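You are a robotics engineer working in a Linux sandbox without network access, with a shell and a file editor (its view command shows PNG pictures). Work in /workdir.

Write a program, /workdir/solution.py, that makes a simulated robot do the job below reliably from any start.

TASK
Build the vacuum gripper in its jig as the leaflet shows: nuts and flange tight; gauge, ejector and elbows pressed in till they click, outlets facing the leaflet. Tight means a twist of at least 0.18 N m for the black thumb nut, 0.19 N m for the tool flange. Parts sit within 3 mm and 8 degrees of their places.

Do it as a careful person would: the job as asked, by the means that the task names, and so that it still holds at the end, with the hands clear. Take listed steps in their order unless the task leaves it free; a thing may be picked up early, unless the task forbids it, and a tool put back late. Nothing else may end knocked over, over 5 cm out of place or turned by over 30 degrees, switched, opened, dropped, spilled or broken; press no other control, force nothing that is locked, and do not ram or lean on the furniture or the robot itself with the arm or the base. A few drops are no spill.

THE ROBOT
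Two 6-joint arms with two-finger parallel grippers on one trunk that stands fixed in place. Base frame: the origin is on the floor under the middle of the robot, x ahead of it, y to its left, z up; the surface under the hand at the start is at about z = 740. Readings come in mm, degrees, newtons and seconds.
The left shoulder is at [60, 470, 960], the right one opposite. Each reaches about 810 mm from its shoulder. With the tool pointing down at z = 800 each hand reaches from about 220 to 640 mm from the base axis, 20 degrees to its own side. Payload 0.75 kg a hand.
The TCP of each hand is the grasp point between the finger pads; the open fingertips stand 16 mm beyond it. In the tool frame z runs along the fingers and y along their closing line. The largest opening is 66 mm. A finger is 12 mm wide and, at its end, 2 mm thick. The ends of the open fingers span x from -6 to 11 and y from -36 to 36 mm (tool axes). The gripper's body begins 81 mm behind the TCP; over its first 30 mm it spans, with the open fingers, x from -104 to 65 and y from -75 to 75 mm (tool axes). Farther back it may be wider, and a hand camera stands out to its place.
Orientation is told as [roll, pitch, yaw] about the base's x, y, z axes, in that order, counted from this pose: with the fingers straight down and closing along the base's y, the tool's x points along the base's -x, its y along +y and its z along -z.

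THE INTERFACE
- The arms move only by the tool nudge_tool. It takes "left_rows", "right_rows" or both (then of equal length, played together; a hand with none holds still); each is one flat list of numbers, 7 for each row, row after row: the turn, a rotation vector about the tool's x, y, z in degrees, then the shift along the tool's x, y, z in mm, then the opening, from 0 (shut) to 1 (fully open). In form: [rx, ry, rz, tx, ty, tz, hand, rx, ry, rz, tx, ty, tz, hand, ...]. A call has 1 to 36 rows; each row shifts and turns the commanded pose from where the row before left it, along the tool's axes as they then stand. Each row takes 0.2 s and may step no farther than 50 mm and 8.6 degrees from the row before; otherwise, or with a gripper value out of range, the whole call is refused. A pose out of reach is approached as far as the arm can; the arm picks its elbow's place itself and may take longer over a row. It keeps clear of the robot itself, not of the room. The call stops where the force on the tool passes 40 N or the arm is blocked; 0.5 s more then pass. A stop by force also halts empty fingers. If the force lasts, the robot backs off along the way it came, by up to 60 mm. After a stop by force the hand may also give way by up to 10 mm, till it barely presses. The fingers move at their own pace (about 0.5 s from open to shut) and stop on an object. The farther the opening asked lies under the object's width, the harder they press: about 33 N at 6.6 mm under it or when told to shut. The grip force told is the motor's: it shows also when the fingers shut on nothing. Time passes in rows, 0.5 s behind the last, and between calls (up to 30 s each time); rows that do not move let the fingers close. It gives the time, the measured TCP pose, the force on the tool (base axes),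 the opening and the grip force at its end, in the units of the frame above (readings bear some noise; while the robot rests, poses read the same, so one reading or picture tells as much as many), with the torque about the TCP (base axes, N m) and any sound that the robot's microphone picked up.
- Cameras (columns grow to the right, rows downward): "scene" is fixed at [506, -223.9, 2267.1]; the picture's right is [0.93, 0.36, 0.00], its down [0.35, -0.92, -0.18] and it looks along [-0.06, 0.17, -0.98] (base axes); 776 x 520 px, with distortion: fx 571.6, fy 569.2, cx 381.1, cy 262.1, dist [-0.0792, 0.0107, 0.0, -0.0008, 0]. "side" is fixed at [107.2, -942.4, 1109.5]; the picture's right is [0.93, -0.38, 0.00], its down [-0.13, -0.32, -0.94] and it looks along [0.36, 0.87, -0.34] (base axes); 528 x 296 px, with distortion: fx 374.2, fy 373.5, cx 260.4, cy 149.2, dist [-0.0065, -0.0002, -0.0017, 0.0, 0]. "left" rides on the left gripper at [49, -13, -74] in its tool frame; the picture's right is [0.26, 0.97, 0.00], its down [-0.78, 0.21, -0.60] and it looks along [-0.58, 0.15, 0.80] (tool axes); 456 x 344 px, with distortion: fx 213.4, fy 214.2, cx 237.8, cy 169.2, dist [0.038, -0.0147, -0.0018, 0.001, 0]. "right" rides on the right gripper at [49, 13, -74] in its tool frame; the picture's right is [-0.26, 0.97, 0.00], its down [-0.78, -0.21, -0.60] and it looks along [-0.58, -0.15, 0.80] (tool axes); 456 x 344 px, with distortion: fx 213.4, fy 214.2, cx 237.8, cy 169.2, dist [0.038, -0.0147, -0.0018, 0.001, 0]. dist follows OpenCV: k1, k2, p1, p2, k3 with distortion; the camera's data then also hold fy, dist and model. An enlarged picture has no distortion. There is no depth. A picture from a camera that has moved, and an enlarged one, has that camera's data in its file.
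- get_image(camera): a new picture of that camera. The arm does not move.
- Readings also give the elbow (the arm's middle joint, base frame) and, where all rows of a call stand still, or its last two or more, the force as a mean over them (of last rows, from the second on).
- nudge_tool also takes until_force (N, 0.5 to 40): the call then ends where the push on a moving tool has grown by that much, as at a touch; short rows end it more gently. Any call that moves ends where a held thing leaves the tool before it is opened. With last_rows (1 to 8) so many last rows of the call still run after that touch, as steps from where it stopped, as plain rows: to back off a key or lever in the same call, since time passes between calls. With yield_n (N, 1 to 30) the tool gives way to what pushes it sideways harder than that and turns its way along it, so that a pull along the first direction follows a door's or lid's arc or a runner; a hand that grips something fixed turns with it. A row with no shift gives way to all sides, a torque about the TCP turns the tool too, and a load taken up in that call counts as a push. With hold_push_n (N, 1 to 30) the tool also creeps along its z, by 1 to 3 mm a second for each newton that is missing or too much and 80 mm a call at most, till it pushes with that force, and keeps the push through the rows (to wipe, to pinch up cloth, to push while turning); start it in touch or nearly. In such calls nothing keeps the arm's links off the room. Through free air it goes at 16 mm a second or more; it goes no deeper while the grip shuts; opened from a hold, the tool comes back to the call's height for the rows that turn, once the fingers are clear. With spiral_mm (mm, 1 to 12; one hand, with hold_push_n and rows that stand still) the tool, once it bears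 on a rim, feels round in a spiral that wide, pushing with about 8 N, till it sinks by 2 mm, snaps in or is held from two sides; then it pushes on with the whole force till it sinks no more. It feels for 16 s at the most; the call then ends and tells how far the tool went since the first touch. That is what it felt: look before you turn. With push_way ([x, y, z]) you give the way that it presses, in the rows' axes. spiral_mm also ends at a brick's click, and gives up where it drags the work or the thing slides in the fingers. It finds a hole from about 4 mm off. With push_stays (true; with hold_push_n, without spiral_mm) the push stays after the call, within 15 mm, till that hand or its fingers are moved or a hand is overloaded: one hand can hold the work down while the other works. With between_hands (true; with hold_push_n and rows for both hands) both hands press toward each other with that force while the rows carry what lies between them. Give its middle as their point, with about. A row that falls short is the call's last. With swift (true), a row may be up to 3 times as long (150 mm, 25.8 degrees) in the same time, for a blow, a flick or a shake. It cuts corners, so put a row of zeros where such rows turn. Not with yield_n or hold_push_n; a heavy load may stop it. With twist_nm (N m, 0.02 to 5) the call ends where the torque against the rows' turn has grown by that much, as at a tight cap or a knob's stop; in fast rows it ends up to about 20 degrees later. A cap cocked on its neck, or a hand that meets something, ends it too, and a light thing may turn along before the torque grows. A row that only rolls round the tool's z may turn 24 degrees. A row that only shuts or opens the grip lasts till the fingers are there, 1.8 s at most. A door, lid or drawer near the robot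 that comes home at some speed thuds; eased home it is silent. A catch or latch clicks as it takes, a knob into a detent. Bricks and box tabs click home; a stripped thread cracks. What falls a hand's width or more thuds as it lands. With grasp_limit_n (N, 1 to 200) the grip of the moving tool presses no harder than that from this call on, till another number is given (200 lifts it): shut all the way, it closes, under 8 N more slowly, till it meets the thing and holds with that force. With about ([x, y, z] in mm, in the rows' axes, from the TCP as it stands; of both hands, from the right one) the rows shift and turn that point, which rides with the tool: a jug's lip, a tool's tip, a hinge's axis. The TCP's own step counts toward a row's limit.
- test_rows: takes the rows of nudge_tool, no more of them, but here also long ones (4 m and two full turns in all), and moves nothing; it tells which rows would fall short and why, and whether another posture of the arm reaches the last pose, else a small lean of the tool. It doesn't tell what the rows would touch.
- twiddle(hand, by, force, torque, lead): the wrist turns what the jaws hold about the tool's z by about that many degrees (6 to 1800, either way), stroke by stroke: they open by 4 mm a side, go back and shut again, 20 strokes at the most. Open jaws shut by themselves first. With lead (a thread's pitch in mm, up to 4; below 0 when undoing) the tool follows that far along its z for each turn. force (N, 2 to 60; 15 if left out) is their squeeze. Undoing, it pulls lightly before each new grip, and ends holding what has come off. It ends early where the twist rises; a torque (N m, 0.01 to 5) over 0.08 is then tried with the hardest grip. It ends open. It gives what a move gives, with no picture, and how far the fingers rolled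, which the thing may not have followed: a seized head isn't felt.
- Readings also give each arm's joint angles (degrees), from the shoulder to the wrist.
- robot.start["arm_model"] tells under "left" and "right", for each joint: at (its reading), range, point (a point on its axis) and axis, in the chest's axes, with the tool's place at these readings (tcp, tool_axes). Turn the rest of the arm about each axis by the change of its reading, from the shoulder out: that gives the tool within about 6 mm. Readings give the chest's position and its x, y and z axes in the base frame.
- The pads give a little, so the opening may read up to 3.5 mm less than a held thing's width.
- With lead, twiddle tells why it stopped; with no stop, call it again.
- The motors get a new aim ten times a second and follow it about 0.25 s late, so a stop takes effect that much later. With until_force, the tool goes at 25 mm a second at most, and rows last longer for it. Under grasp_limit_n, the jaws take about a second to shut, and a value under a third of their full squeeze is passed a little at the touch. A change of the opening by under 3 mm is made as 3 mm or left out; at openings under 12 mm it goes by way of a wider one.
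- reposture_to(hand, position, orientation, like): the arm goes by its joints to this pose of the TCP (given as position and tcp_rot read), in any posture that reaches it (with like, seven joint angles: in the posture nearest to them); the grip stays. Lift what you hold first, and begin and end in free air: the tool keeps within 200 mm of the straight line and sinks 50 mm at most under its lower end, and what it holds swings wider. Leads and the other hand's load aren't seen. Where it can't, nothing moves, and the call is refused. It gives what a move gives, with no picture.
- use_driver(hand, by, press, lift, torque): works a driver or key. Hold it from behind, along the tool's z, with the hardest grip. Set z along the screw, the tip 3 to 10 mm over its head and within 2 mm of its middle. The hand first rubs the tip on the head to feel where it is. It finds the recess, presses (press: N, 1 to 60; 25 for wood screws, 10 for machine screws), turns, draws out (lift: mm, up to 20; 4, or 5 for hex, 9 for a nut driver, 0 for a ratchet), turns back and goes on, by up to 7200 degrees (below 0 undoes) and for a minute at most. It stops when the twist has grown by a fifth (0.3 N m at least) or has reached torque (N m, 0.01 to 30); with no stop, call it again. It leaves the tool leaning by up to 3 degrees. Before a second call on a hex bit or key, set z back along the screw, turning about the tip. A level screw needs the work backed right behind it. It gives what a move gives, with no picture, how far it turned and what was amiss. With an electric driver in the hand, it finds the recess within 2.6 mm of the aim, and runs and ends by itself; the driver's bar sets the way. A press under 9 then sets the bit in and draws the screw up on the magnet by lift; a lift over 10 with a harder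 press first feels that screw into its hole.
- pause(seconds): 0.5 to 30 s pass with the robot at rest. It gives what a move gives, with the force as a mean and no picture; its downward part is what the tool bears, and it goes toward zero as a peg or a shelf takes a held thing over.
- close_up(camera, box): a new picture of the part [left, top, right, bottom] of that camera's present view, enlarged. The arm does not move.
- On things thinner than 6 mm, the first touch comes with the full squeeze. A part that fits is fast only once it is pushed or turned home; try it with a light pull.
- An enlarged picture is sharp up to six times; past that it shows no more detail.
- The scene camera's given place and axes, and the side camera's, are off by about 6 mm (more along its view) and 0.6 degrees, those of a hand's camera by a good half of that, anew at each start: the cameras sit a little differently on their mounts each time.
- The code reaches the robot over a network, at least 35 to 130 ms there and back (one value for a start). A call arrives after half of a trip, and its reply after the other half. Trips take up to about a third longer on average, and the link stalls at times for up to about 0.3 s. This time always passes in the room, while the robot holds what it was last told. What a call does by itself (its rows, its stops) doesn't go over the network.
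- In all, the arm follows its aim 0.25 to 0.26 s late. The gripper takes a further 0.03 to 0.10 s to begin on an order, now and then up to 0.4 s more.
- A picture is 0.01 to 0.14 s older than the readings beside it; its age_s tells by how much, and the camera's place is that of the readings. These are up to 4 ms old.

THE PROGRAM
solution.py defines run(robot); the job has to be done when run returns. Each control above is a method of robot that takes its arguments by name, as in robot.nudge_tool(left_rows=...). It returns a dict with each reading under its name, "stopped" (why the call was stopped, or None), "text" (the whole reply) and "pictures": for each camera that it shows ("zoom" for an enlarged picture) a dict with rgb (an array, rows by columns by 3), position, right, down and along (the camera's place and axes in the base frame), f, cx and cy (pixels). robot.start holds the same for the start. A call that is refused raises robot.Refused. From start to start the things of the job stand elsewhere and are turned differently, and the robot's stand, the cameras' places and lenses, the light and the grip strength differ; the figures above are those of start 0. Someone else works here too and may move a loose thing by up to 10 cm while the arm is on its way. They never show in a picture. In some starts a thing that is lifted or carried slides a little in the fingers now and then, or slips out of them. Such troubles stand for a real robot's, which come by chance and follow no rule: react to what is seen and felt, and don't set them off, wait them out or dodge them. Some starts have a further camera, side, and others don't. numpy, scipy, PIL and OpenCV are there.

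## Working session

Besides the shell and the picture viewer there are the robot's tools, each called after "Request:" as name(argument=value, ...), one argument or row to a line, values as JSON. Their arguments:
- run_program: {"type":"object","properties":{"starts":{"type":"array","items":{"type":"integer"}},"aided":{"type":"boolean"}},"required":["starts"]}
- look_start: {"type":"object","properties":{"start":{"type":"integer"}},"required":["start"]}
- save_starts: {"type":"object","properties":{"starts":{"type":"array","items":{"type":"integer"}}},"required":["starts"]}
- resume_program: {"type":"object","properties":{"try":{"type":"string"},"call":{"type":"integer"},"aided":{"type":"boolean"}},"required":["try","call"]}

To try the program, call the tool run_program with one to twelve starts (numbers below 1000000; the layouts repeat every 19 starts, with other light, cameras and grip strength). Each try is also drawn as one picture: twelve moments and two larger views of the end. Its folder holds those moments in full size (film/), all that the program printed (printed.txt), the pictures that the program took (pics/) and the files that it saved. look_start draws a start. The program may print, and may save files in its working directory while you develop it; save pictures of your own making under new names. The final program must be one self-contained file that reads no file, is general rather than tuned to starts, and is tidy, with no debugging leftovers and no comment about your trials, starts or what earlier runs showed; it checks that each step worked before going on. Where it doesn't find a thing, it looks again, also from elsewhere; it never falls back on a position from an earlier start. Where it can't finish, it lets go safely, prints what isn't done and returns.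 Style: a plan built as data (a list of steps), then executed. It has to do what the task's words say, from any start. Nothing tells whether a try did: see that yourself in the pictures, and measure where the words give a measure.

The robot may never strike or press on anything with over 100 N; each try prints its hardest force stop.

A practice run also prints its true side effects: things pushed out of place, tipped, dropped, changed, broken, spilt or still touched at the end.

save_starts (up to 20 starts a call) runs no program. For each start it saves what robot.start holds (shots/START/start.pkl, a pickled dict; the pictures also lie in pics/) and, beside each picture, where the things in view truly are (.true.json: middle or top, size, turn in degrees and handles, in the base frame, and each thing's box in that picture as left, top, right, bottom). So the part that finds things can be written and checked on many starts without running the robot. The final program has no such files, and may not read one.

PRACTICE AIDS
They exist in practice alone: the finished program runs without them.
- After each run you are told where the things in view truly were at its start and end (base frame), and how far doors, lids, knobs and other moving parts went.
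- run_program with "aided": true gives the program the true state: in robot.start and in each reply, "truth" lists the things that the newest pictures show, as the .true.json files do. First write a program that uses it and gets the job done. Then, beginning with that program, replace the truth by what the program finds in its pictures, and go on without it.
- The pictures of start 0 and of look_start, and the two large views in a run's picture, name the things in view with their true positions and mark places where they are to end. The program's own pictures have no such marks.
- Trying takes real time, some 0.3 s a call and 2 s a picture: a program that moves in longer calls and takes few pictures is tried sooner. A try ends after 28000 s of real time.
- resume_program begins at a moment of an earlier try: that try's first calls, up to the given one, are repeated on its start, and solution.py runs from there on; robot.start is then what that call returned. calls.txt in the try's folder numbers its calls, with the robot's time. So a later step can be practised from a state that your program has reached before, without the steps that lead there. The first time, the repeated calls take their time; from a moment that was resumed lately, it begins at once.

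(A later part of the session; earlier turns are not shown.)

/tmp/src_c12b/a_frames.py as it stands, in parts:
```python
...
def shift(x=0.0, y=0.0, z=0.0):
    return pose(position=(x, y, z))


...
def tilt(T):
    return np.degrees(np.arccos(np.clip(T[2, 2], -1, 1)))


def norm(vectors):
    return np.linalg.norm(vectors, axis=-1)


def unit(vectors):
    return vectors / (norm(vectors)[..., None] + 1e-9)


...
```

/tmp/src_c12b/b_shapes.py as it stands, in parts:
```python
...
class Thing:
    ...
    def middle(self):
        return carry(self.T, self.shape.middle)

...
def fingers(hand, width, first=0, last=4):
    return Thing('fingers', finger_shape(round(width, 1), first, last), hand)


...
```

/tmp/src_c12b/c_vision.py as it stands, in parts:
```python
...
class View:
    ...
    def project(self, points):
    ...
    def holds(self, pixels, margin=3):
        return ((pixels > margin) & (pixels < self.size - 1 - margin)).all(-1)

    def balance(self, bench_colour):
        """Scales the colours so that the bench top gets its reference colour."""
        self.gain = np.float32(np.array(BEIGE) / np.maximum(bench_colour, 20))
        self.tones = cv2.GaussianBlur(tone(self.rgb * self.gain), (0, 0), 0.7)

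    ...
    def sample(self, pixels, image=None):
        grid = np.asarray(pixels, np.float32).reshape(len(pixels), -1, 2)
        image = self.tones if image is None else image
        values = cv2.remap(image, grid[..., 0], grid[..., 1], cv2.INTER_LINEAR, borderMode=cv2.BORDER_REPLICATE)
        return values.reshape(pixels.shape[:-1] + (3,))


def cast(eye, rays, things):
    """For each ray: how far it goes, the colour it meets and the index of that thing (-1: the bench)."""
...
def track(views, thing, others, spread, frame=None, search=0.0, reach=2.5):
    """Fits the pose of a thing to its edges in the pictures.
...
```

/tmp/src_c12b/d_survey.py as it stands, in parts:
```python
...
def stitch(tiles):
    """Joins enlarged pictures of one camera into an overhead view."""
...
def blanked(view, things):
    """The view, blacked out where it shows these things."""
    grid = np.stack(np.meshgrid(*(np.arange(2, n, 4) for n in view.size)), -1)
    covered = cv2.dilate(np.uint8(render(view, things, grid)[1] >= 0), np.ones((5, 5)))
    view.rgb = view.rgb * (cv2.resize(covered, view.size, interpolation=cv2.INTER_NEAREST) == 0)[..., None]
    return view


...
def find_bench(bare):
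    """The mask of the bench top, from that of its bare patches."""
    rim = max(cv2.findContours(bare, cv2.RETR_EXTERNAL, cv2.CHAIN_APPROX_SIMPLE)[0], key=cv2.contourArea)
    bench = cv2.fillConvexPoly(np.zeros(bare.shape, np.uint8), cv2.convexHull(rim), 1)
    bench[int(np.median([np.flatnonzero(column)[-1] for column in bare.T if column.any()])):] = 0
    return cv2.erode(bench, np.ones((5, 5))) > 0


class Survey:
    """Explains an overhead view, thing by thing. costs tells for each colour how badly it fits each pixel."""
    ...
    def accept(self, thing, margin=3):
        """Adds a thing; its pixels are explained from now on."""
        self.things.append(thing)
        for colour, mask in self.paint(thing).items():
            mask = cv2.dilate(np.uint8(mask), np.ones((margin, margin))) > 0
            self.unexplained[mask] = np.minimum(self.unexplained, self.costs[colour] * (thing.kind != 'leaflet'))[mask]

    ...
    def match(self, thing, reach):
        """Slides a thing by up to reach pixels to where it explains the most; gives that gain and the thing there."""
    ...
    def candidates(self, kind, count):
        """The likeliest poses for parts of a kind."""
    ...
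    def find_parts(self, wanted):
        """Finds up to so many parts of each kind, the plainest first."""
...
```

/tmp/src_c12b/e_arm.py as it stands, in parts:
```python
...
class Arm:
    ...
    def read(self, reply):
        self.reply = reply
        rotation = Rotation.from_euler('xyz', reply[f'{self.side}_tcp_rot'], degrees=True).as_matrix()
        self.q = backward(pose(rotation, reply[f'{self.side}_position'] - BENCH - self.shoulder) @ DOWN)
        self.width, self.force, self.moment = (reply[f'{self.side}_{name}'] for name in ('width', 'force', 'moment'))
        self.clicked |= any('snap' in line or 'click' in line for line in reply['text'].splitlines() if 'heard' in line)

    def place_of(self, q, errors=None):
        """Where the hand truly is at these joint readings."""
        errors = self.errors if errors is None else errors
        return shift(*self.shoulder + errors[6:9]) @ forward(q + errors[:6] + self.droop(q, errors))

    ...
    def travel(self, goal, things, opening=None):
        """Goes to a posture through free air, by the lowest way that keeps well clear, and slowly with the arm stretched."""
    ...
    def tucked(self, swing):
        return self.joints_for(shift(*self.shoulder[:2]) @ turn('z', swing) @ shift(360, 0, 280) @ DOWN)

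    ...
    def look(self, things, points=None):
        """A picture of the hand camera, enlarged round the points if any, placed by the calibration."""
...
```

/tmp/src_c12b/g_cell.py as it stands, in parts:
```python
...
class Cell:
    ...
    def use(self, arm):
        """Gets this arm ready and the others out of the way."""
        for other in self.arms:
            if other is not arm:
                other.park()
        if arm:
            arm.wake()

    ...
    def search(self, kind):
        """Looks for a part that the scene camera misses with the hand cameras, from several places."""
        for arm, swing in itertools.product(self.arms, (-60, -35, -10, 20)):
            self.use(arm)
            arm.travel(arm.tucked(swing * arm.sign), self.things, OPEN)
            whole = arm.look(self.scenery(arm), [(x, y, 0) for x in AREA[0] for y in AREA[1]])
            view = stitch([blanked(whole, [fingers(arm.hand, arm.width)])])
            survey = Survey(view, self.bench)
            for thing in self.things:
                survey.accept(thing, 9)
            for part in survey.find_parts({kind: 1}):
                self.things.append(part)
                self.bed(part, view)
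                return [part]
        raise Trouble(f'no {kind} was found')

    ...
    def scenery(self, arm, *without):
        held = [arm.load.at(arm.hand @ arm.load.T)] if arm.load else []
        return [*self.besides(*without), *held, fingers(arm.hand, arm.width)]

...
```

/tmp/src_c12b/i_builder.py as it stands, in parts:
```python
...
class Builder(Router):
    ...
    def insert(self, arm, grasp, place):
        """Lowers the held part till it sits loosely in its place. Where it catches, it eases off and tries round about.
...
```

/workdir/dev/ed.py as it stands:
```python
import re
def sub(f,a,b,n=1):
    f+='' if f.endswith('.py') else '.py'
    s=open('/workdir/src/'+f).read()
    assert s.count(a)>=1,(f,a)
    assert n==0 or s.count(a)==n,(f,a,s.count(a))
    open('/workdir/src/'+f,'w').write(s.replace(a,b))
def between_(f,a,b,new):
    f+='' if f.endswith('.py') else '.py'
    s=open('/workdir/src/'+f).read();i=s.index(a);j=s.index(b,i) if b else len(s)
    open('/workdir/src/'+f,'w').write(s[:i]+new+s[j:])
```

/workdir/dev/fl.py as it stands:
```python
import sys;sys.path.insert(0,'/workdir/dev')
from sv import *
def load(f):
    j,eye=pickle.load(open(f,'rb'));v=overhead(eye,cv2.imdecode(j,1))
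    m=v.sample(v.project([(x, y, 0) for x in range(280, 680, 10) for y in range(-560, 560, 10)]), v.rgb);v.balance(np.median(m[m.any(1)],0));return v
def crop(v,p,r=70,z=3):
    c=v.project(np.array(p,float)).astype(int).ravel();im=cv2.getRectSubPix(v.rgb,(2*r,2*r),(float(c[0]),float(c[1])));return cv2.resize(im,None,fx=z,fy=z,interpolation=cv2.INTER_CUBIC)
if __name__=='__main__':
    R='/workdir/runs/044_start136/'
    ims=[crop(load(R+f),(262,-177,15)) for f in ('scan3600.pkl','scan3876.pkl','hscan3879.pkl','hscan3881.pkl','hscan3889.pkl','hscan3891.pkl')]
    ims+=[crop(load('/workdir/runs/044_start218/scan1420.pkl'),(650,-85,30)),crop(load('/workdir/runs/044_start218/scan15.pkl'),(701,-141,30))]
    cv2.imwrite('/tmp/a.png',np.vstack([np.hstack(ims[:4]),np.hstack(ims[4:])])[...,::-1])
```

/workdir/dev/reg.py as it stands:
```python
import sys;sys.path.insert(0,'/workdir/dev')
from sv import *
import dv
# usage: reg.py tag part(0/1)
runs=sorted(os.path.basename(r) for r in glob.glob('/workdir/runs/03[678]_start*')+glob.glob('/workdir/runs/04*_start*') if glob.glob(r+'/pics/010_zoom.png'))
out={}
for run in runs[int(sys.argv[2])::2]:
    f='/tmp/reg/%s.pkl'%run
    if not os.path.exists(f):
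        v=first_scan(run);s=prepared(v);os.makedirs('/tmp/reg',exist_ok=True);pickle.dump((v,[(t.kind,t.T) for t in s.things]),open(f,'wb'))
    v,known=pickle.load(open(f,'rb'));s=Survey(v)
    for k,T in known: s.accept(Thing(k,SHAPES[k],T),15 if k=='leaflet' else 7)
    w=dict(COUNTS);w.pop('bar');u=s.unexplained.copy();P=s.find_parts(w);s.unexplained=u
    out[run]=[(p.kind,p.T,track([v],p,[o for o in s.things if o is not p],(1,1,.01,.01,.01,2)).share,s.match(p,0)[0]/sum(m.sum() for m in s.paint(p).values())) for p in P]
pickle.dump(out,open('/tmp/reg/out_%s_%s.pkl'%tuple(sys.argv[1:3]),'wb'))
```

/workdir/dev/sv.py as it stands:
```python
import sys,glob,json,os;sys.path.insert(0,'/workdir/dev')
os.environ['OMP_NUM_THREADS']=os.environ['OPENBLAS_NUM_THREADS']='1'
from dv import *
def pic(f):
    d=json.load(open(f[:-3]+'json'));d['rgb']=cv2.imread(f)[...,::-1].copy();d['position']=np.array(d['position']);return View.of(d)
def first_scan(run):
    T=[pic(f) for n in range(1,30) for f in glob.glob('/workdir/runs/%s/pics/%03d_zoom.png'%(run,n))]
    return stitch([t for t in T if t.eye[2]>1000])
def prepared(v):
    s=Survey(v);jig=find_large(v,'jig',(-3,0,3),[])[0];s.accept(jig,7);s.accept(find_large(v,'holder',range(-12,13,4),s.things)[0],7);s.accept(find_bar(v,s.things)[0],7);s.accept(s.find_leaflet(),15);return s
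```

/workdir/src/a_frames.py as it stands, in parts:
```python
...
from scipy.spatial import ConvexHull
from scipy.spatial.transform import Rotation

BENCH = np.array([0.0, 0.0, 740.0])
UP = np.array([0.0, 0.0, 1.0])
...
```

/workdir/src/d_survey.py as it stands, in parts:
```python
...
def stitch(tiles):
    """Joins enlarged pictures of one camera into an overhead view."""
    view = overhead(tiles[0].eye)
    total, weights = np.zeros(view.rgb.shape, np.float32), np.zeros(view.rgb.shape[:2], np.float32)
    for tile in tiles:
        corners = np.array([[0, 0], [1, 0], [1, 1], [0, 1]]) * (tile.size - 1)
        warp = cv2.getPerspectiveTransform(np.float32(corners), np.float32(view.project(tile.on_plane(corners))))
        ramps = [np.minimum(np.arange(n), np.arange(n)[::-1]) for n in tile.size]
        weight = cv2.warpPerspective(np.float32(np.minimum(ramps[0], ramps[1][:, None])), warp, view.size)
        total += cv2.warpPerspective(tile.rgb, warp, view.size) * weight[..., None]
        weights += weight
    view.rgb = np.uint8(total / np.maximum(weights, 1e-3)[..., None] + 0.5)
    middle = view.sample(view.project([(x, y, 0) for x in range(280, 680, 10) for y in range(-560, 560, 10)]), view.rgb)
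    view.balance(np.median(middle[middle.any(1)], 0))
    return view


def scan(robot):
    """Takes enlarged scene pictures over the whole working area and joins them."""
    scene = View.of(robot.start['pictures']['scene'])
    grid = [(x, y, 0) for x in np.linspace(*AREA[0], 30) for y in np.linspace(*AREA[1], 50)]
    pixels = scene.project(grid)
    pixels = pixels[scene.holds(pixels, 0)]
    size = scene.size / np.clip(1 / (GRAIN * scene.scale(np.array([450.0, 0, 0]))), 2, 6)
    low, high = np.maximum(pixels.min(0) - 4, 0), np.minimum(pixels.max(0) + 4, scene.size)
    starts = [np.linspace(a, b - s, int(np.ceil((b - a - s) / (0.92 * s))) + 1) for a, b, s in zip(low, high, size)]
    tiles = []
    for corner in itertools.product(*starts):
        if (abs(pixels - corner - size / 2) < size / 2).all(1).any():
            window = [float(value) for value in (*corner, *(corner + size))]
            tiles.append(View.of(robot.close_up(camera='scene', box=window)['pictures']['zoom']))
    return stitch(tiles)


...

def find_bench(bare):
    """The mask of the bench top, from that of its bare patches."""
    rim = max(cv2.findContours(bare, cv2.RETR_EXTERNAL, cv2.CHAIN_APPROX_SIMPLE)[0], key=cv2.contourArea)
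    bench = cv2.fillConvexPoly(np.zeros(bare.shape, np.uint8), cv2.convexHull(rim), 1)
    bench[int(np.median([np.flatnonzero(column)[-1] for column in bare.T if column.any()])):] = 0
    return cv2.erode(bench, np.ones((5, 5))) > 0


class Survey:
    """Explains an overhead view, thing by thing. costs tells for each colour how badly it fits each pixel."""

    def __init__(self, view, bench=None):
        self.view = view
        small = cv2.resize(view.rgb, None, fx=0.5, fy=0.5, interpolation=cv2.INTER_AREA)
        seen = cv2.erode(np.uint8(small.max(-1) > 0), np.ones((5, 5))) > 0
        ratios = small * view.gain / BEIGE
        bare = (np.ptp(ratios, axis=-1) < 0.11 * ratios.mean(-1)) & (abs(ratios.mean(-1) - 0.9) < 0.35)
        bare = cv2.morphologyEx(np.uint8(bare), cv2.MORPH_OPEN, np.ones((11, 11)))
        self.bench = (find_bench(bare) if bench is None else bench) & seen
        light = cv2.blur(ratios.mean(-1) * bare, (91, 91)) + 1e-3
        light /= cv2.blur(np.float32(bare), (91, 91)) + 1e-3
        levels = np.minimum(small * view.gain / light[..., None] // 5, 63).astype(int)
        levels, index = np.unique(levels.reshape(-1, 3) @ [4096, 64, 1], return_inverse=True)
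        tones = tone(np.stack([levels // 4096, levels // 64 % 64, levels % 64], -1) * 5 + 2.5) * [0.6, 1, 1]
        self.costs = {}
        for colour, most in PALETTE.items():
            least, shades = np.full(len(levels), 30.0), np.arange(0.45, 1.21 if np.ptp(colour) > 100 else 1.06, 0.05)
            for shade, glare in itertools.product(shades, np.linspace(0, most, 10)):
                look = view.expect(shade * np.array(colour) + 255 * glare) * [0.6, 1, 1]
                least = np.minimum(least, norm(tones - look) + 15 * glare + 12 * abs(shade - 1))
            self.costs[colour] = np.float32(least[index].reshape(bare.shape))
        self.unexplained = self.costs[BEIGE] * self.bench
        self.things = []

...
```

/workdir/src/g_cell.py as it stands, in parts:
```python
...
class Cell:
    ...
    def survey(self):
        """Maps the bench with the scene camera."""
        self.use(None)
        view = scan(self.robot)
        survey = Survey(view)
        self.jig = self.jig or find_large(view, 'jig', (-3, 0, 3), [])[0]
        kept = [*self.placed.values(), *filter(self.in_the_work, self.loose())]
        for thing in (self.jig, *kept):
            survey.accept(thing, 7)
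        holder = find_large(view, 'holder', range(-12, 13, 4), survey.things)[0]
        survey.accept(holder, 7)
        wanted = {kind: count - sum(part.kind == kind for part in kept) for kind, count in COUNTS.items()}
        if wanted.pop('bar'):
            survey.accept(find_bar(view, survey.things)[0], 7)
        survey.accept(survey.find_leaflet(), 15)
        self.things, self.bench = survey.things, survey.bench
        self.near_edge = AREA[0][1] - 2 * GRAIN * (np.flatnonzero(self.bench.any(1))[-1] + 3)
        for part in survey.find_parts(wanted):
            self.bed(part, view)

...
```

```bash
cd /workdir; cat > /tmp/t.py <<'E'
import sys;sys.path.insert(0,'/workdir/dev')
from fl import *
R='/workdir/runs/046_start233/'
ims=[]
for f in ['scan13.pkl']+['hscan%d.pkl'%n for n in (1005,1007,1009,1011,1015,1017,1019,1021)]:
    v=load(R+f)
    if f[0]=='s': s=Survey(v);bench=s.bench;print(np.flatnonzero(bench.any(1))[-1]*1.4)
    im=v.rgb.copy();m=cv2.resize(np.uint8(bench),v.size,interpolation=0);cv2.drawContours(im,cv2.findContours(m,cv2.RETR_EXTERNAL,cv2.CHAIN_APPROX_SIMPLE)[0],-1,(255,0,0),2)
    cv2.circle(im,tuple(v.project(np.array([195,-262,7.])).astype(int)),35,(0,255,0),3)
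    ims.append(im)
big=cv2.resize(ims[0],None,fx=.6,fy=.6,interpolation=cv2.INTER_AREA)
sm=[cv2.resize(i,(big.shape[1]//4,big.shape[0]//4),interpolation=cv2.INTER_AREA) for i in ims[1:]]
sm=np.vstack([np.hstack(sm[:4]),np.hstack(sm[4:])])
cv2.imwrite('/tmp/a.png',np.vstack([big[:,:sm.shape[1]],sm])[...,::-1])
E
python3 /tmp/t.py
```

```text
756.0
```

View /tmp/a.png

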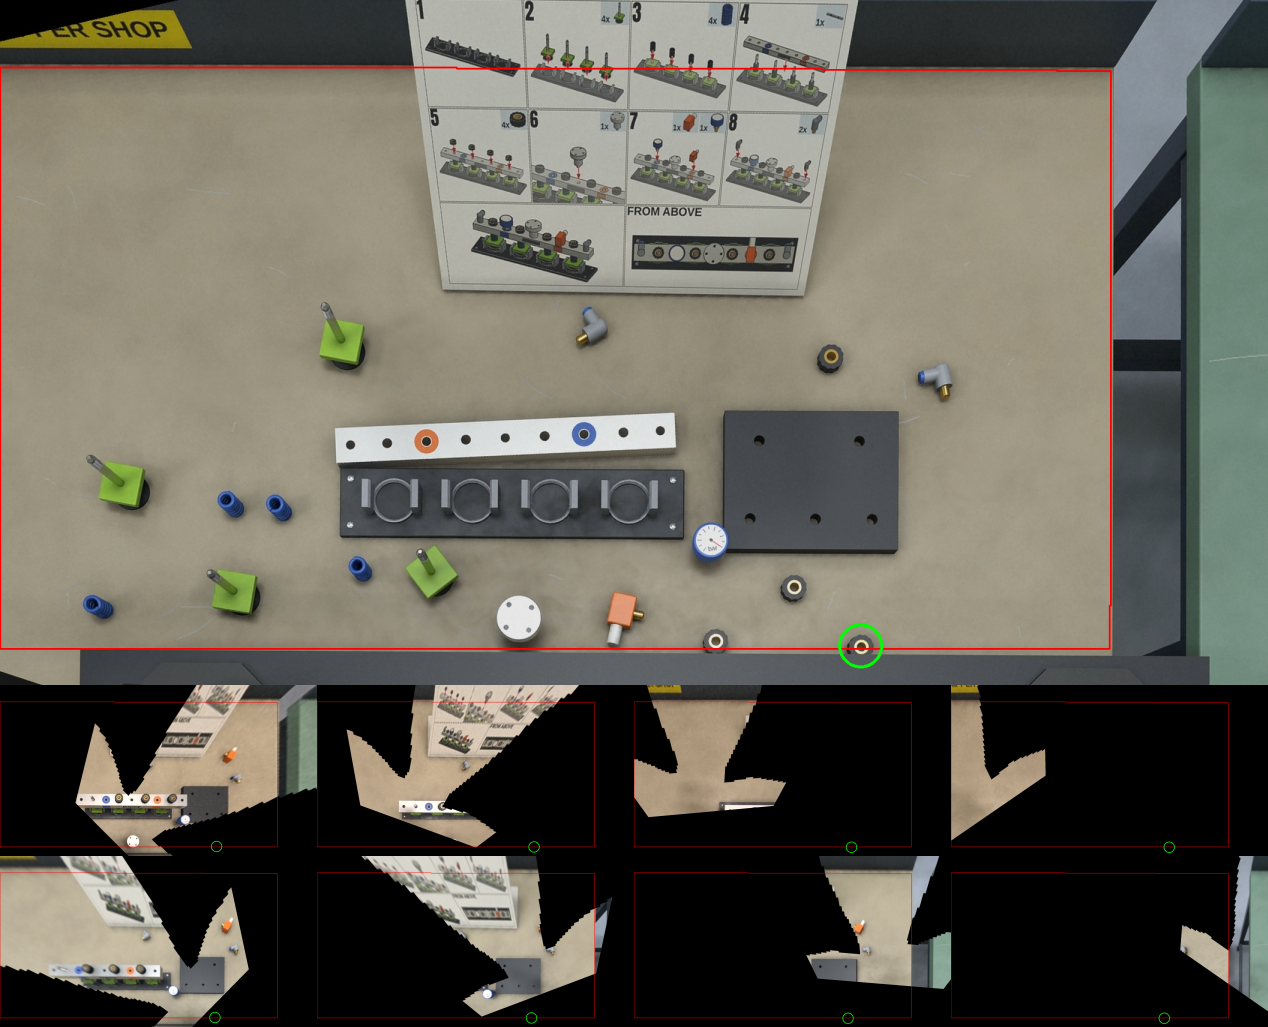

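```bash
cd /workdir; cat > /tmp/t.py <<'E'
import sys;sys.path.insert(0,'/workdir/dev')
from fl import *
R='/workdir/runs/046_start233/'
v=load(R+'scan13.pkl');print(v.eye);s=prepared(v)
for t in s.candidates('nut',4):
    if norm(t.middle[:2]-(195,-262))<25:
        f=track([v], t, s.things, (2, 2, 0.01, 0.01, 0.01, 6), search=5, reach=3)
        print(t.middle.round(),round(tilt(t.T)),'%.2f n%d gain %.0f'%(f.share,f.count,s.match(t.at(f.T),1)[0]))
for p in ((194,-262),(199,-93),(261,-183)):
  t=Thing('nut',SHAPES['nut'],shift(*p));f=track([v], t, s.things, (2, 2, 0.01, 0.01, 0.01, 6), search=5, reach=3)
  print(f.T[:3,3],'%.2f n%d gain %.0f'%(f.share,f.count,s.match(t.at(f.T),1)[0]))
w=dict(COUNTS);w.pop('bar');print(len(s.find_parts(w)))
E
python3 /tmp/t.py
```

```text
[ -55.9   41.7 1152.2]
[ 192.6  -260.94    0.  ] 0.79 n128 gain -716
[199.3  -93.28   0.  ] 0.91 n125 gain 544
[ 261.44 -183.63    0.  ] 0.95 n129 gain 3471
16
```

```bash
cd /workdir; python3 - <<'E'
import sys;sys.path.insert(0,'dev')
from ed import *
sub('d_survey',"""np.float32(least[index].reshape(bare.shape))
        self.unexplained = self.costs[BEIGE] * self.bench
""","""np.float32(least[index].reshape(bare.shape)) * self.bench
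        self.unexplained = self.costs[BEIGE].copy()
""")
between_('d_survey','def find_bench','class Survey','''def find_bench(bare):
    """The mask of the bench top, from that of its bare patches. Its near edge is the straight front of the robot's base."""
    rim = max(cv2.findContours(bare, cv2.RETR_EXTERNAL, cv2.CHAIN_APPROX_SIMPLE)[0], key=cv2.contourArea)
    bench = cv2.erode(cv2.fillConvexPoly(np.zeros(bare.shape, np.uint8), cv2.convexHull(rim), 1), np.ones((5, 5)))
    columns = np.flatnonzero(bare.any(0))
    edge = siegelslopes([np.flatnonzero(bare[:, column])[-1] for column in columns], columns)
    rows, columns = np.indices(bare.shape)
    return (bench > 0) & (rows < edge.intercept + edge.slope * columns)


''')
sub('a_frames',"from scipy.spatial.transform import Rotation\n","from scipy.spatial.transform import Rotation\nfrom scipy.stats import siegelslopes\n")
E
cat >> /tmp/t.py <<'E'
im=v.rgb.copy();m=cv2.resize(np.uint8(s.bench),v.size,interpolation=0);cv2.drawContours(im,cv2.findContours(m,cv2.RETR_EXTERNAL,cv2.CHAIN_APPROX_SIMPLE)[0],-1,(255,0,0),1)
cv2.imwrite('/tmp/a.png',im[950:,200:1900,::-1])
E
python3 /tmp/t.py
```

```text
[ -55.9   41.7 1152.2]
[ 192. -261.    7.] 0 0.82 n126 gain 2241
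[ 195. -260.   14.] 90 0.23 n145 gain 896
[ 192. -260.   14.] 90 0.36 n130 gain 995
[ 192. -261.    7.] 180 0.75 n130 gain 2170
[ 192.6  -260.94    0.  ] 0.79 n128 gain 2246
[199.3  -93.28   0.  ] 0.91 n125 gain 1657
[ 261.44 -183.63    0.  ] 0.95 n129 gain 3471
17
```

View /tmp/a.png

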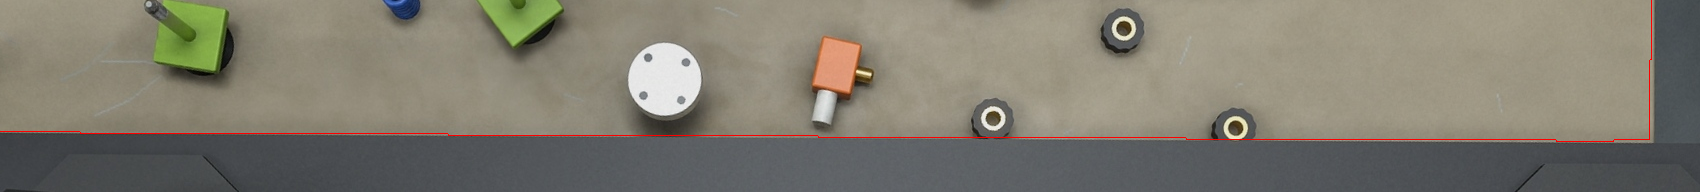

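```bash
cd /workdir; python3 - <<'E'
import sys;sys.path.insert(0,'dev')
from ed import *
sub('g_cell',"(np.flatnonzero(self.bench.any(1))[-1] + 3)","np.flatnonzero(self.bench.any(1))[-1]")
E
cat > /tmp/t.py <<'E'
import sys;sys.path.insert(0,'/workdir/dev')
from dv import *
b,_=pickle.load(open('/workdir/runs/046_start233/ck17.pkl','rb'))
G=np.array([(x,y,8.) for x in range(190,760,20) for y in range(-640,641,20)])
def cover(arm,swing,roll):
    q=arm.tucked(swing*arm.sign)+[0,0,0,0,0,roll*arm.sign];h=arm.place_of(q);arm.lens.T=h@arm.mount
    px=arm.lens.project(G);ok=arm.lens.holds(px,25)&((G-arm.lens.eye)@arm.lens.T[:3,2]>30)&(norm(G-arm.lens.eye)<520)
    flat=((G-arm.lens.eye)@arm.lens.T[:3,:3]);ok&=(abs(flat[:,0]/flat[:,2])<.95)&(abs(flat[:,1]/flat[:,2])<.7)
    for d in ((18,0,0),(-18,0,0),(0,18,0),(0,-18,0)):
        ok&=cast(arm.lens.eye,unit(G+d-arm.lens.eye),[fingers(h,66)])[2]<0
    return ok
def total(S): return np.sum([cover(a,*s) for a in b.arms for s in S],0)
def show_(c):
    for r in c.reshape(29,-1)[::-2]: print(''.join('.123456789'[min(v,9)] for v in r[::-1]))
c=total([(s,0) for s in(-60,-35,-10,20)]);print((c>0).mean())
C={(s,r):sum(cover(a,s,r)*1 for a in b.arms) for s in (-65,-50,-35,-20,0,20,40) for r in (0,-50,50,-100,100,-150,150)}
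have=np.zeros(len(G));S=[]
for k in range(6):
    s=max(C,key=lambda s:(1-.15**(have+C[s])).sum());have=have+C[s];S.append(s);print(s,(have>0).mean().round(3),(have>1).mean().round(3))
show_(have.astype(int))
for S in ([(s,r) for s in (-60,-25,15) for r in (0,150)],[(s,r) for s in (-60,-25,15) for r in (0,-150)],[(s,r) for s in (-60,-25,15) for r in (-110,0,110)],[(s,r) for s in (-55,-10) for r in (-120,0,120)]):
    c=total(S);print(S,(c>0).mean().round(3),(c>1).mean().round(3))
E
python3 /tmp/t.py
```

```text
0.6949602122015915
(-35, -50) 0.4 0.0
(-20, 100) 0.607 0.167
(0, 0) 0.791 0.261
(-35, 100) 0.849 0.446
(0, -150) 0.895 0.588
(-20, 0) 0.914 0.717
.....111111111....................................1111111111.....
1111111112222211111111.....................1111111222222111111111
111111111222232222222122221...........122222333222232222111111111
11111111113332222333322221111.......11122222333322233332111111111
2222211222333222333332221111...1111111222222333332223322221122222
12222333233322223334432322111233221111122222333332222333233322221
22222223333333344444423312222333223222211222444444323333332222221
23333322233333344444444332222222222222222324344444433333222333333
22333333334443444333444444444321.11244444444433344434443333333332
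11344444433334444445444443333221.11133344444455444443334444333111
12122222222223333444442223333222.22223333234444433332222222222121
.222222222223333444333222222233223332222223333444333322222222222.
11112222222233333322333222222332223322222333332233333222222222211
11111112222221233222133222222222222222222333222222211322222211111
11111111111212221221111222222112221122222221111112221211111111111
[(-60, 0), (-60, 150), (-25, 0), (-25, 150), (15, 0), (15, 150)] 0.823 0.55
[(-60, 0), (-60, -150), (-25, 0), (-25, -150), (15, 0), (15, -150)] 0.811 0.573
[(-60, -110), (-60, 0), (-60, 110), (-25, -110), (-25, 0), (-25, 110), (15, -110), (15, 0), (15, 110)] 0.905 0.717
[(-55, -120), (-55, 0), (-55, 120), (-10, -120), (-10, 0), (-10, 120)] 0.869 0.554
```

```bash
cd /workdir; python3 - <<'E'
import sys;sys.path.insert(0,'dev')
from ed import *
sub('d_survey',"""    middle = view.sample(view.project([(x, y, 0) for x in range(280, 680, 10) for y in range(-560, 560, 10)]), view.rgb)
    view.balance(np.median(middle[middle.any(1)], 0))
    return view
""","""    return view
""")
sub('d_survey',"""    return stitch(tiles)
""","""    view = stitch(tiles)
    middle = view.sample(view.project([(x, y, 0) for x in range(280, 680, 10) for y in range(-560, 560, 10)]), view.rgb)
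    view.balance(np.median(middle[middle.any(1)], 0))
    return view
""")
between_('g_cell','        for arm, swing in itertools.product(self.arms, (-60','            for thing in self.things:\n                survey.accept(thing, 9)','''        for arm, swing, roll in itertools.product(self.arms, (-60, -25, 15), (0, -110, 110)):
            self.use(arm)
            arm.travel(arm.tucked(swing * arm.sign) + [0, 0, 0, 0, 0, roll], self.things, OPEN)
            whole = arm.look(self.scenery(arm), [(x, y, 0) for x in AREA[0] for y in AREA[1]])
            view = stitch([blanked(whole, [fingers(arm.hand, arm.width), BODY])])
            view.balance(arm.bench_colour)
            survey = Survey(view, np.maximum.accumulate(self.bench))
''')
s=open('dev/sv.py').read().replace("    return stitch([t for t in T if t.eye[2]>1000])","    v=stitch([t for t in T if t.eye[2]>1000]);m=v.sample(v.project([(x, y, 0) for x in range(280, 680, 10) for y in range(-560, 560, 10)]), v.rgb);v.balance(np.median(m[m.any(1)],0));return v");open('dev/sv.py','w').write(s)
E
sed -n '/def search/,/was found/p' src/g_cell.py; sed -i "s/'\/workdir\/runs\/04\*_start\*'/'\/workdir\/runs\/04[06]_start*'/" dev/reg.py; (python3 dev/reg.py n3 0 > /tmp/r0.txt 2>&1 &) ; (python3 dev/reg.py n3 1 > /tmp/r1.txt 2>&1 &); for n in 229 235 234 241 243 244 237; do echo == $n; grep -B4 -A2 '!!!' runs/046_start$n/out.txt | grep -v "is built" | cut -c1-210 | head -24; done
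```

```text
    def search(self, kind):
        """Looks for a part that the scene camera misses with the hand cameras, from several places."""
        for arm, swing, roll in itertools.product(self.arms, (-60, -25, 15), (0, -110, 110)):
            self.use(arm)
            arm.travel(arm.tucked(swing * arm.sign) + [0, 0, 0, 0, 0, roll], self.things, OPEN)
            whole = arm.look(self.scenery(arm), [(x, y, 0) for x in AREA[0] for y in AREA[1]])
            view = stitch([blanked(whole, [fingers(arm.hand, arm.width), BODY])])
            view.balance(arm.bench_colour)
            survey = Survey(view, np.maximum.accumulate(self.bench))
            for thing in self.things:
                survey.accept(thing, 9)
            for part in survey.find_parts({kind: 1}):
                self.things.append(part)
                self.bed(part, view)
                return [part]
        raise Trouble(f'no {kind} was found')
== 229
STEP 19 place the flange at +0 mm  call 1362 t 2186 real 2677 cpu 73
  hop c1362 flange right g10 lean 11/56 from [ 270. -171.    7.] to [433. -52.  81.] yaw 164
    #133 measure flange 0.42 n255 [-0.6  2.3  0.1  1.8  0.8 -0. ]
    #134 measure flange 0.44 n247 [ 1.8 -0.1 -0.5  0.1 -1.3  3.1]
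!!! place the flange at +0 mm: the flange is not where it was ['transfer', 'reach_for', 'measure'] call 1367
  survey c1378 jig(433,-51) hol(456,-396) lea(781,-173) gau(348,-585) eje(345,-325/89) elb(614,-314/89) elb(326,-451/90) fla(263,-147/67)
  hop c1378 flange left g8 lean 25/45 from [ 270. -171.    7.] to [433. -52.  81.] yaw 179
--
    press c1919 n12 True Fz [6, 8, 10, 13, 16, 17, 18, 20, 21, 23, 24, 0]
    #216 locate work 0.91 n81 [-1.1 -0.8 -1.1  0.4 -0.   0.2]
    #217 examine elbow 0.96 n142 [ 0.2  0.   0.1 -0.1 -0.1  1.3]
STEP 29 stand back  call 1924 t 2959 real 3322 cpu 114
END call 1925 t 2966 real 3325
== 235
STEP 27 place the elbow at -177 mm  call 1823 t 2910 real 3411 cpu 152
  hop c1823 elbow right g30 lean 10/10 from [ 356. -200.    9.] to [245.  57.   9.] yaw 29
    #171 measure elbow 0.08 n180 [-4.4  3.  -0.   0.6 -1.1  4.2]
    #172 measure elbow 0.08 n180 [  0.3   0.2  -0.1   9.6 -12.2  -0.8]
!!! place the elbow at -177 mm: the elbow is not where it was ['transfer', 'reach_for', 'measure'] call 1827
  survey c1844 jig(419,45) hol(439,-299) lea(771,89) elb(309,-129/90)
  hop c1844 elbow right g30 lean 10/10 from [ 320. -112.    9.] to [245.  57.   9.] yaw 29
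--
    press c2023 n12 True Fz [5, 7, 9, 9, 16, 17, 19, 20, 20, 22, 25, -1]
    #198 locate work 0.94 n105 [-1.3  0.2 -0.5  0.3  0.1 -0.4]
    #199 examine elbow 0.96 n143 [-0.3 -0.7  0.1  0.  -0.5 -1.5]
STEP 29 stand back  call 2028 t 3212 real 3871 cpu 319
END call 2030 t 3224 real 3878
== 234
    lower c263 n6 take left -0.4 [-1.4  1.   0.4  0.1  0.6 -0.1] F[ 2.3 -1.   3.5] M[-0.02  0.04 -0.06] w34.7
    #25 inspect spring 0.85 n256 [ 0.3  0.   1.1  0.3 -0.2  0. ]
    held [-0.3  0.3  0.7  0.2  0.  -0.1] w19.5
    [270 nudge_tool] stopped in row 4 (left hand): the held thing left the tool; the commanded pose is now the measured one
!!! place the spring at -45 mm: the hand met something ['bring', 'travel', 'move'] call 270
  survey c283 jig(463,-6) hol(489,-350) bar(579,49) lea(757,33) gau(713,-462) fla(475,-508) eje(330,-221/90) elb(344,-102/89) nut(687,-384) spr(572,364) elb(288,-169/89) spr(398,259) spr(690,410) nut(384,-490) 
  hop c283 spring left g6 lean 33/33 from [399. 260.  -1.] to [464. -51.  51.] yaw 165
--
    #58 inspect bar 0.74 n205 [ 0.3 -0.3 -1.7 -0.6 -5.5 -0.7]
    #59 inspect bar 0.74 n266 [ 0.   0.  -0.1 -0.  -0.2  0. ]
    held [ 0.8  0.1 -0.6 -0.6 -4.6 -0.8] w40.6
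    [521 nudge_tool] stopped in row 5 (left hand): the force on the tool passed its limit at 40 N (the readings are from after the stop); the commanded pose is now the measured one
!!! place the bar at +0 mm: the hand met something ['bring', 'travel', 'move'] call 521
    [523 nudge_tool] stopped in row 3 (left hand): the held thing left the tool; the commanded pose is now the measured one
!!! place the bar at +0 mm: the hand met something ['free_hands', 'put_away', 'move'] call 523
  survey c536 jig(463,-6) hol(489,-350) bar(569,67) lea(757,33) gau(713,-462) fla(475,-508) eje(330,-221/90) elb(344,-102/89) nut(687,-384) elb(288,-169/89) nut(384,-490) nut(373,-393) nut(282,-316)
  hop c536 bar left g13 lean 33/33 from [569.  68.   0.] to [463.  -6.  68.] yaw 0
--
    press c2183 n11 True Fz [6, 6, 7, 12, 12, 14, 15, 17, 19, 22, -1]
    #200 locate work 0.84 n81 [ 1.3 -0.4 -0.5  0.5 -0.3  0.5]
    #201 examine elbow 0.96 n173 [ 0.3 -0.4  0.3 -0.1  0.7  0.5]
STEP 29 stand back  call 2188 t 3408 real 4102 cpu 107
END call 2190 t 3416 real 4107
== 241
STEP 18 tighten the nut at +135 mm  call 1520 t 2400 real 2843 cpu 52
    #117 locate work 0.94 n96 [ 0.8 -0.2  0.5 -0.3 -0.5 -0.6]
    [1576 nudge_tool] stopped in row 1 (left hand): the force on the tool passed its limit at 40 N (the readings are from after the stop); the commanded pose is now the measured one
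    screw left 0 295.0 togo 684 free 0.12 235:0.10 59:0.12 235:0.16 59:0.12 235:0.10 59:0.08 235:0.09 59:0.15 235:0.13 59:0.12
!!! tighten the nut at +135 mm: the fingers do not hold what they are to turn ['run', 'take_hold', 'check_grip'] call 1579
  survey c1599 jig(532,-1) hol(554,-347) lea(794,-5) gau(430,-193) eje(693,-339/89) fla(697,-403) elb(390,-135/89) elb(436,-463/89)
    #118 locate work 0.74 n85 [-3.7 -0.7  1.5  0.2 -0.7  0.4]
--
    press c2514 n11 True Fz [5, 8, 8, 13, 14, 13, 16, 20, 22, 21, -2]
    #214 locate work 0.89 n84 [ 0.  -0.1 -0.4  0.4  0.4  0.1]
    #215 examine elbow 0.95 n164 [ 0.1 -0.   0.2 -0.4  0.   0.3]
STEP 29 stand back  call 2519 t 3796 real 4397 cpu 85
END call 2520 t 3803 real 4401
== 243
    lower c808 n8 set_down left 5.2 [-0.9 -1.1 -5.2 -0.3 -0.3  0.3] F[ -5.6 -11.    8.7] M[ 0.01 -0.06  0.06] w26.9
  hop c811 nut left g0 lean 0/0 from [326.  45.   0.] to [486. 156.  97.] yaw -105
    #74 measure nut 0.84 n218 [ 0.6  1.5  1.  -0.   0.1  0. ]
    lower c820 n3 take left 0.2 [ 0.5 -1.3 -0.2  0.1 -0.6  0.4] F[-3.7  5.7  2.2] M[0.08 0.01 0.08] w42.2
!!! place the nut at +45 mm: the nut is not held as planned ['place', 'transfer', 'inspect'] call 823
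  survey c843 jig(486,110) hol(508,-233) lea(814,50) fla(670,-272) gau(366,-86) eje(323,-167/90) elb(433,-387/89) elb(599,-376/89) nut(334,-386) nut(299,-2) nut(663,-160)
  hop c843 nut left g0 lean 0/0 from [300.  -2.   0.] to [486. 156.  97.] yaw -105
--
    press c2092 n13 True Fz [3, 6, 9, 9, 12, 15, 15, 18, 18, 21, 24, 23, 1]
    #201 locate work 0.88 n97 [ 0.2 -1.  -0.2  0.2 -0.3 -0. ]
    #202 examine elbow 0.95 n140 [-0.2 -0.5 -0.7  0.2 -0.4  0.6]
STEP 29 stand back  call 2097 t 3279 real 3903 cpu 164
END call 2099 t 3291 real 3911
== 244
  hop c1420 ejector right g59 lean 10/10 from [244. -67.  10.] to [243. -33.  10.] yaw 29
    #143 measure ejector 0.00 n0 [ 0.  0. -0. -0. -0. -0.]
    #144 measure ejector 0.00 n0 [ 0.  0.  0. -0. -0. -0.]
    #145 measure ejector 0.00 n0 [ 0.  0. -0. -0. -0. -0.]
!!! place the ejector at -90 mm: the ejector is not where it was ['transfer', 'reach_for', 'measure'] call 1425
  survey c1443 jig(410,57) hol(434,-288) lea(745,47) eje(265,-22/90) elb(222,-351/90) elb(658,-223/90)
  hop c1443 ejector right g57 lean 0/0 from [276.  -2.  10.] to [243.  57.  10.] yaw 29
--
    press c1910 n13 True Fz [1, 4, 8, 11, 11, 11, 13, 15, 17, 21, 23, 22, -2]
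    #215 locate work 0.85 n86 [-1.1 -0.6 -0.9  0.1  0.4 -0.2]
    #216 examine elbow 0.95 n143 [-0.3 -0.5 -0.2  0.2 -0.5  0.8]
STEP 29 stand back  call 1915 t 2889 real 3402 cpu 141
END call 1917 t 2901 real 3406
== 237
STEP 8 place the spring at -135 mm  call 390 t 530 real 452 cpu 33
  hop c390 spring left g5 lean 33/33 from [580. 243.  -1.] to [ 483. -100.   51.] yaw -60
    #43 measure spring 0.04 n309 [  7.6 -19.1   0.3   0.   -0.   -0. ]
    #44 measure spring 0.12 n191 [-0.7 -0.4  0.6 30.1 -3.   0. ]
!!! place the spring at -135 mm: the spring is not where it was ['transfer', 'reach_for', 'measure'] call 393
  survey c411 jig(483,34) hol(507,-315) bar(580,5) lea(832,154) eje(315,-428/89) gau(390,-83) fla(683,-130) spr(668,102) spr(600,334) nut(737,-312) elb(321,-336/90) nut(352,-226) nut(389,-280) nut(364,-2) elb(6
  hop c411 spring left g5 lean 33/33 from [600. 335.  -1.] to [ 483. -100.   51.] yaw -60
--
    press c2087 n17 True Fz [1, 0, 0, 2, 2, 6, 7, 6, 12, 15, 16, 16, 18, 21, 21, 24, 1]
    #199 locate work 0.86 n88 [-0.8 -0.1 -0.7  0.3 -0.2 -0.2]
    #200 examine elbow 0.99 n143 [-0.1 -0.2 -0.6 -0.4 -0.4 -0.1]
STEP 29 stand back  call 2092 t 3191 real 3710 cpu 90
END call 2094 t 3203 real 3718
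```

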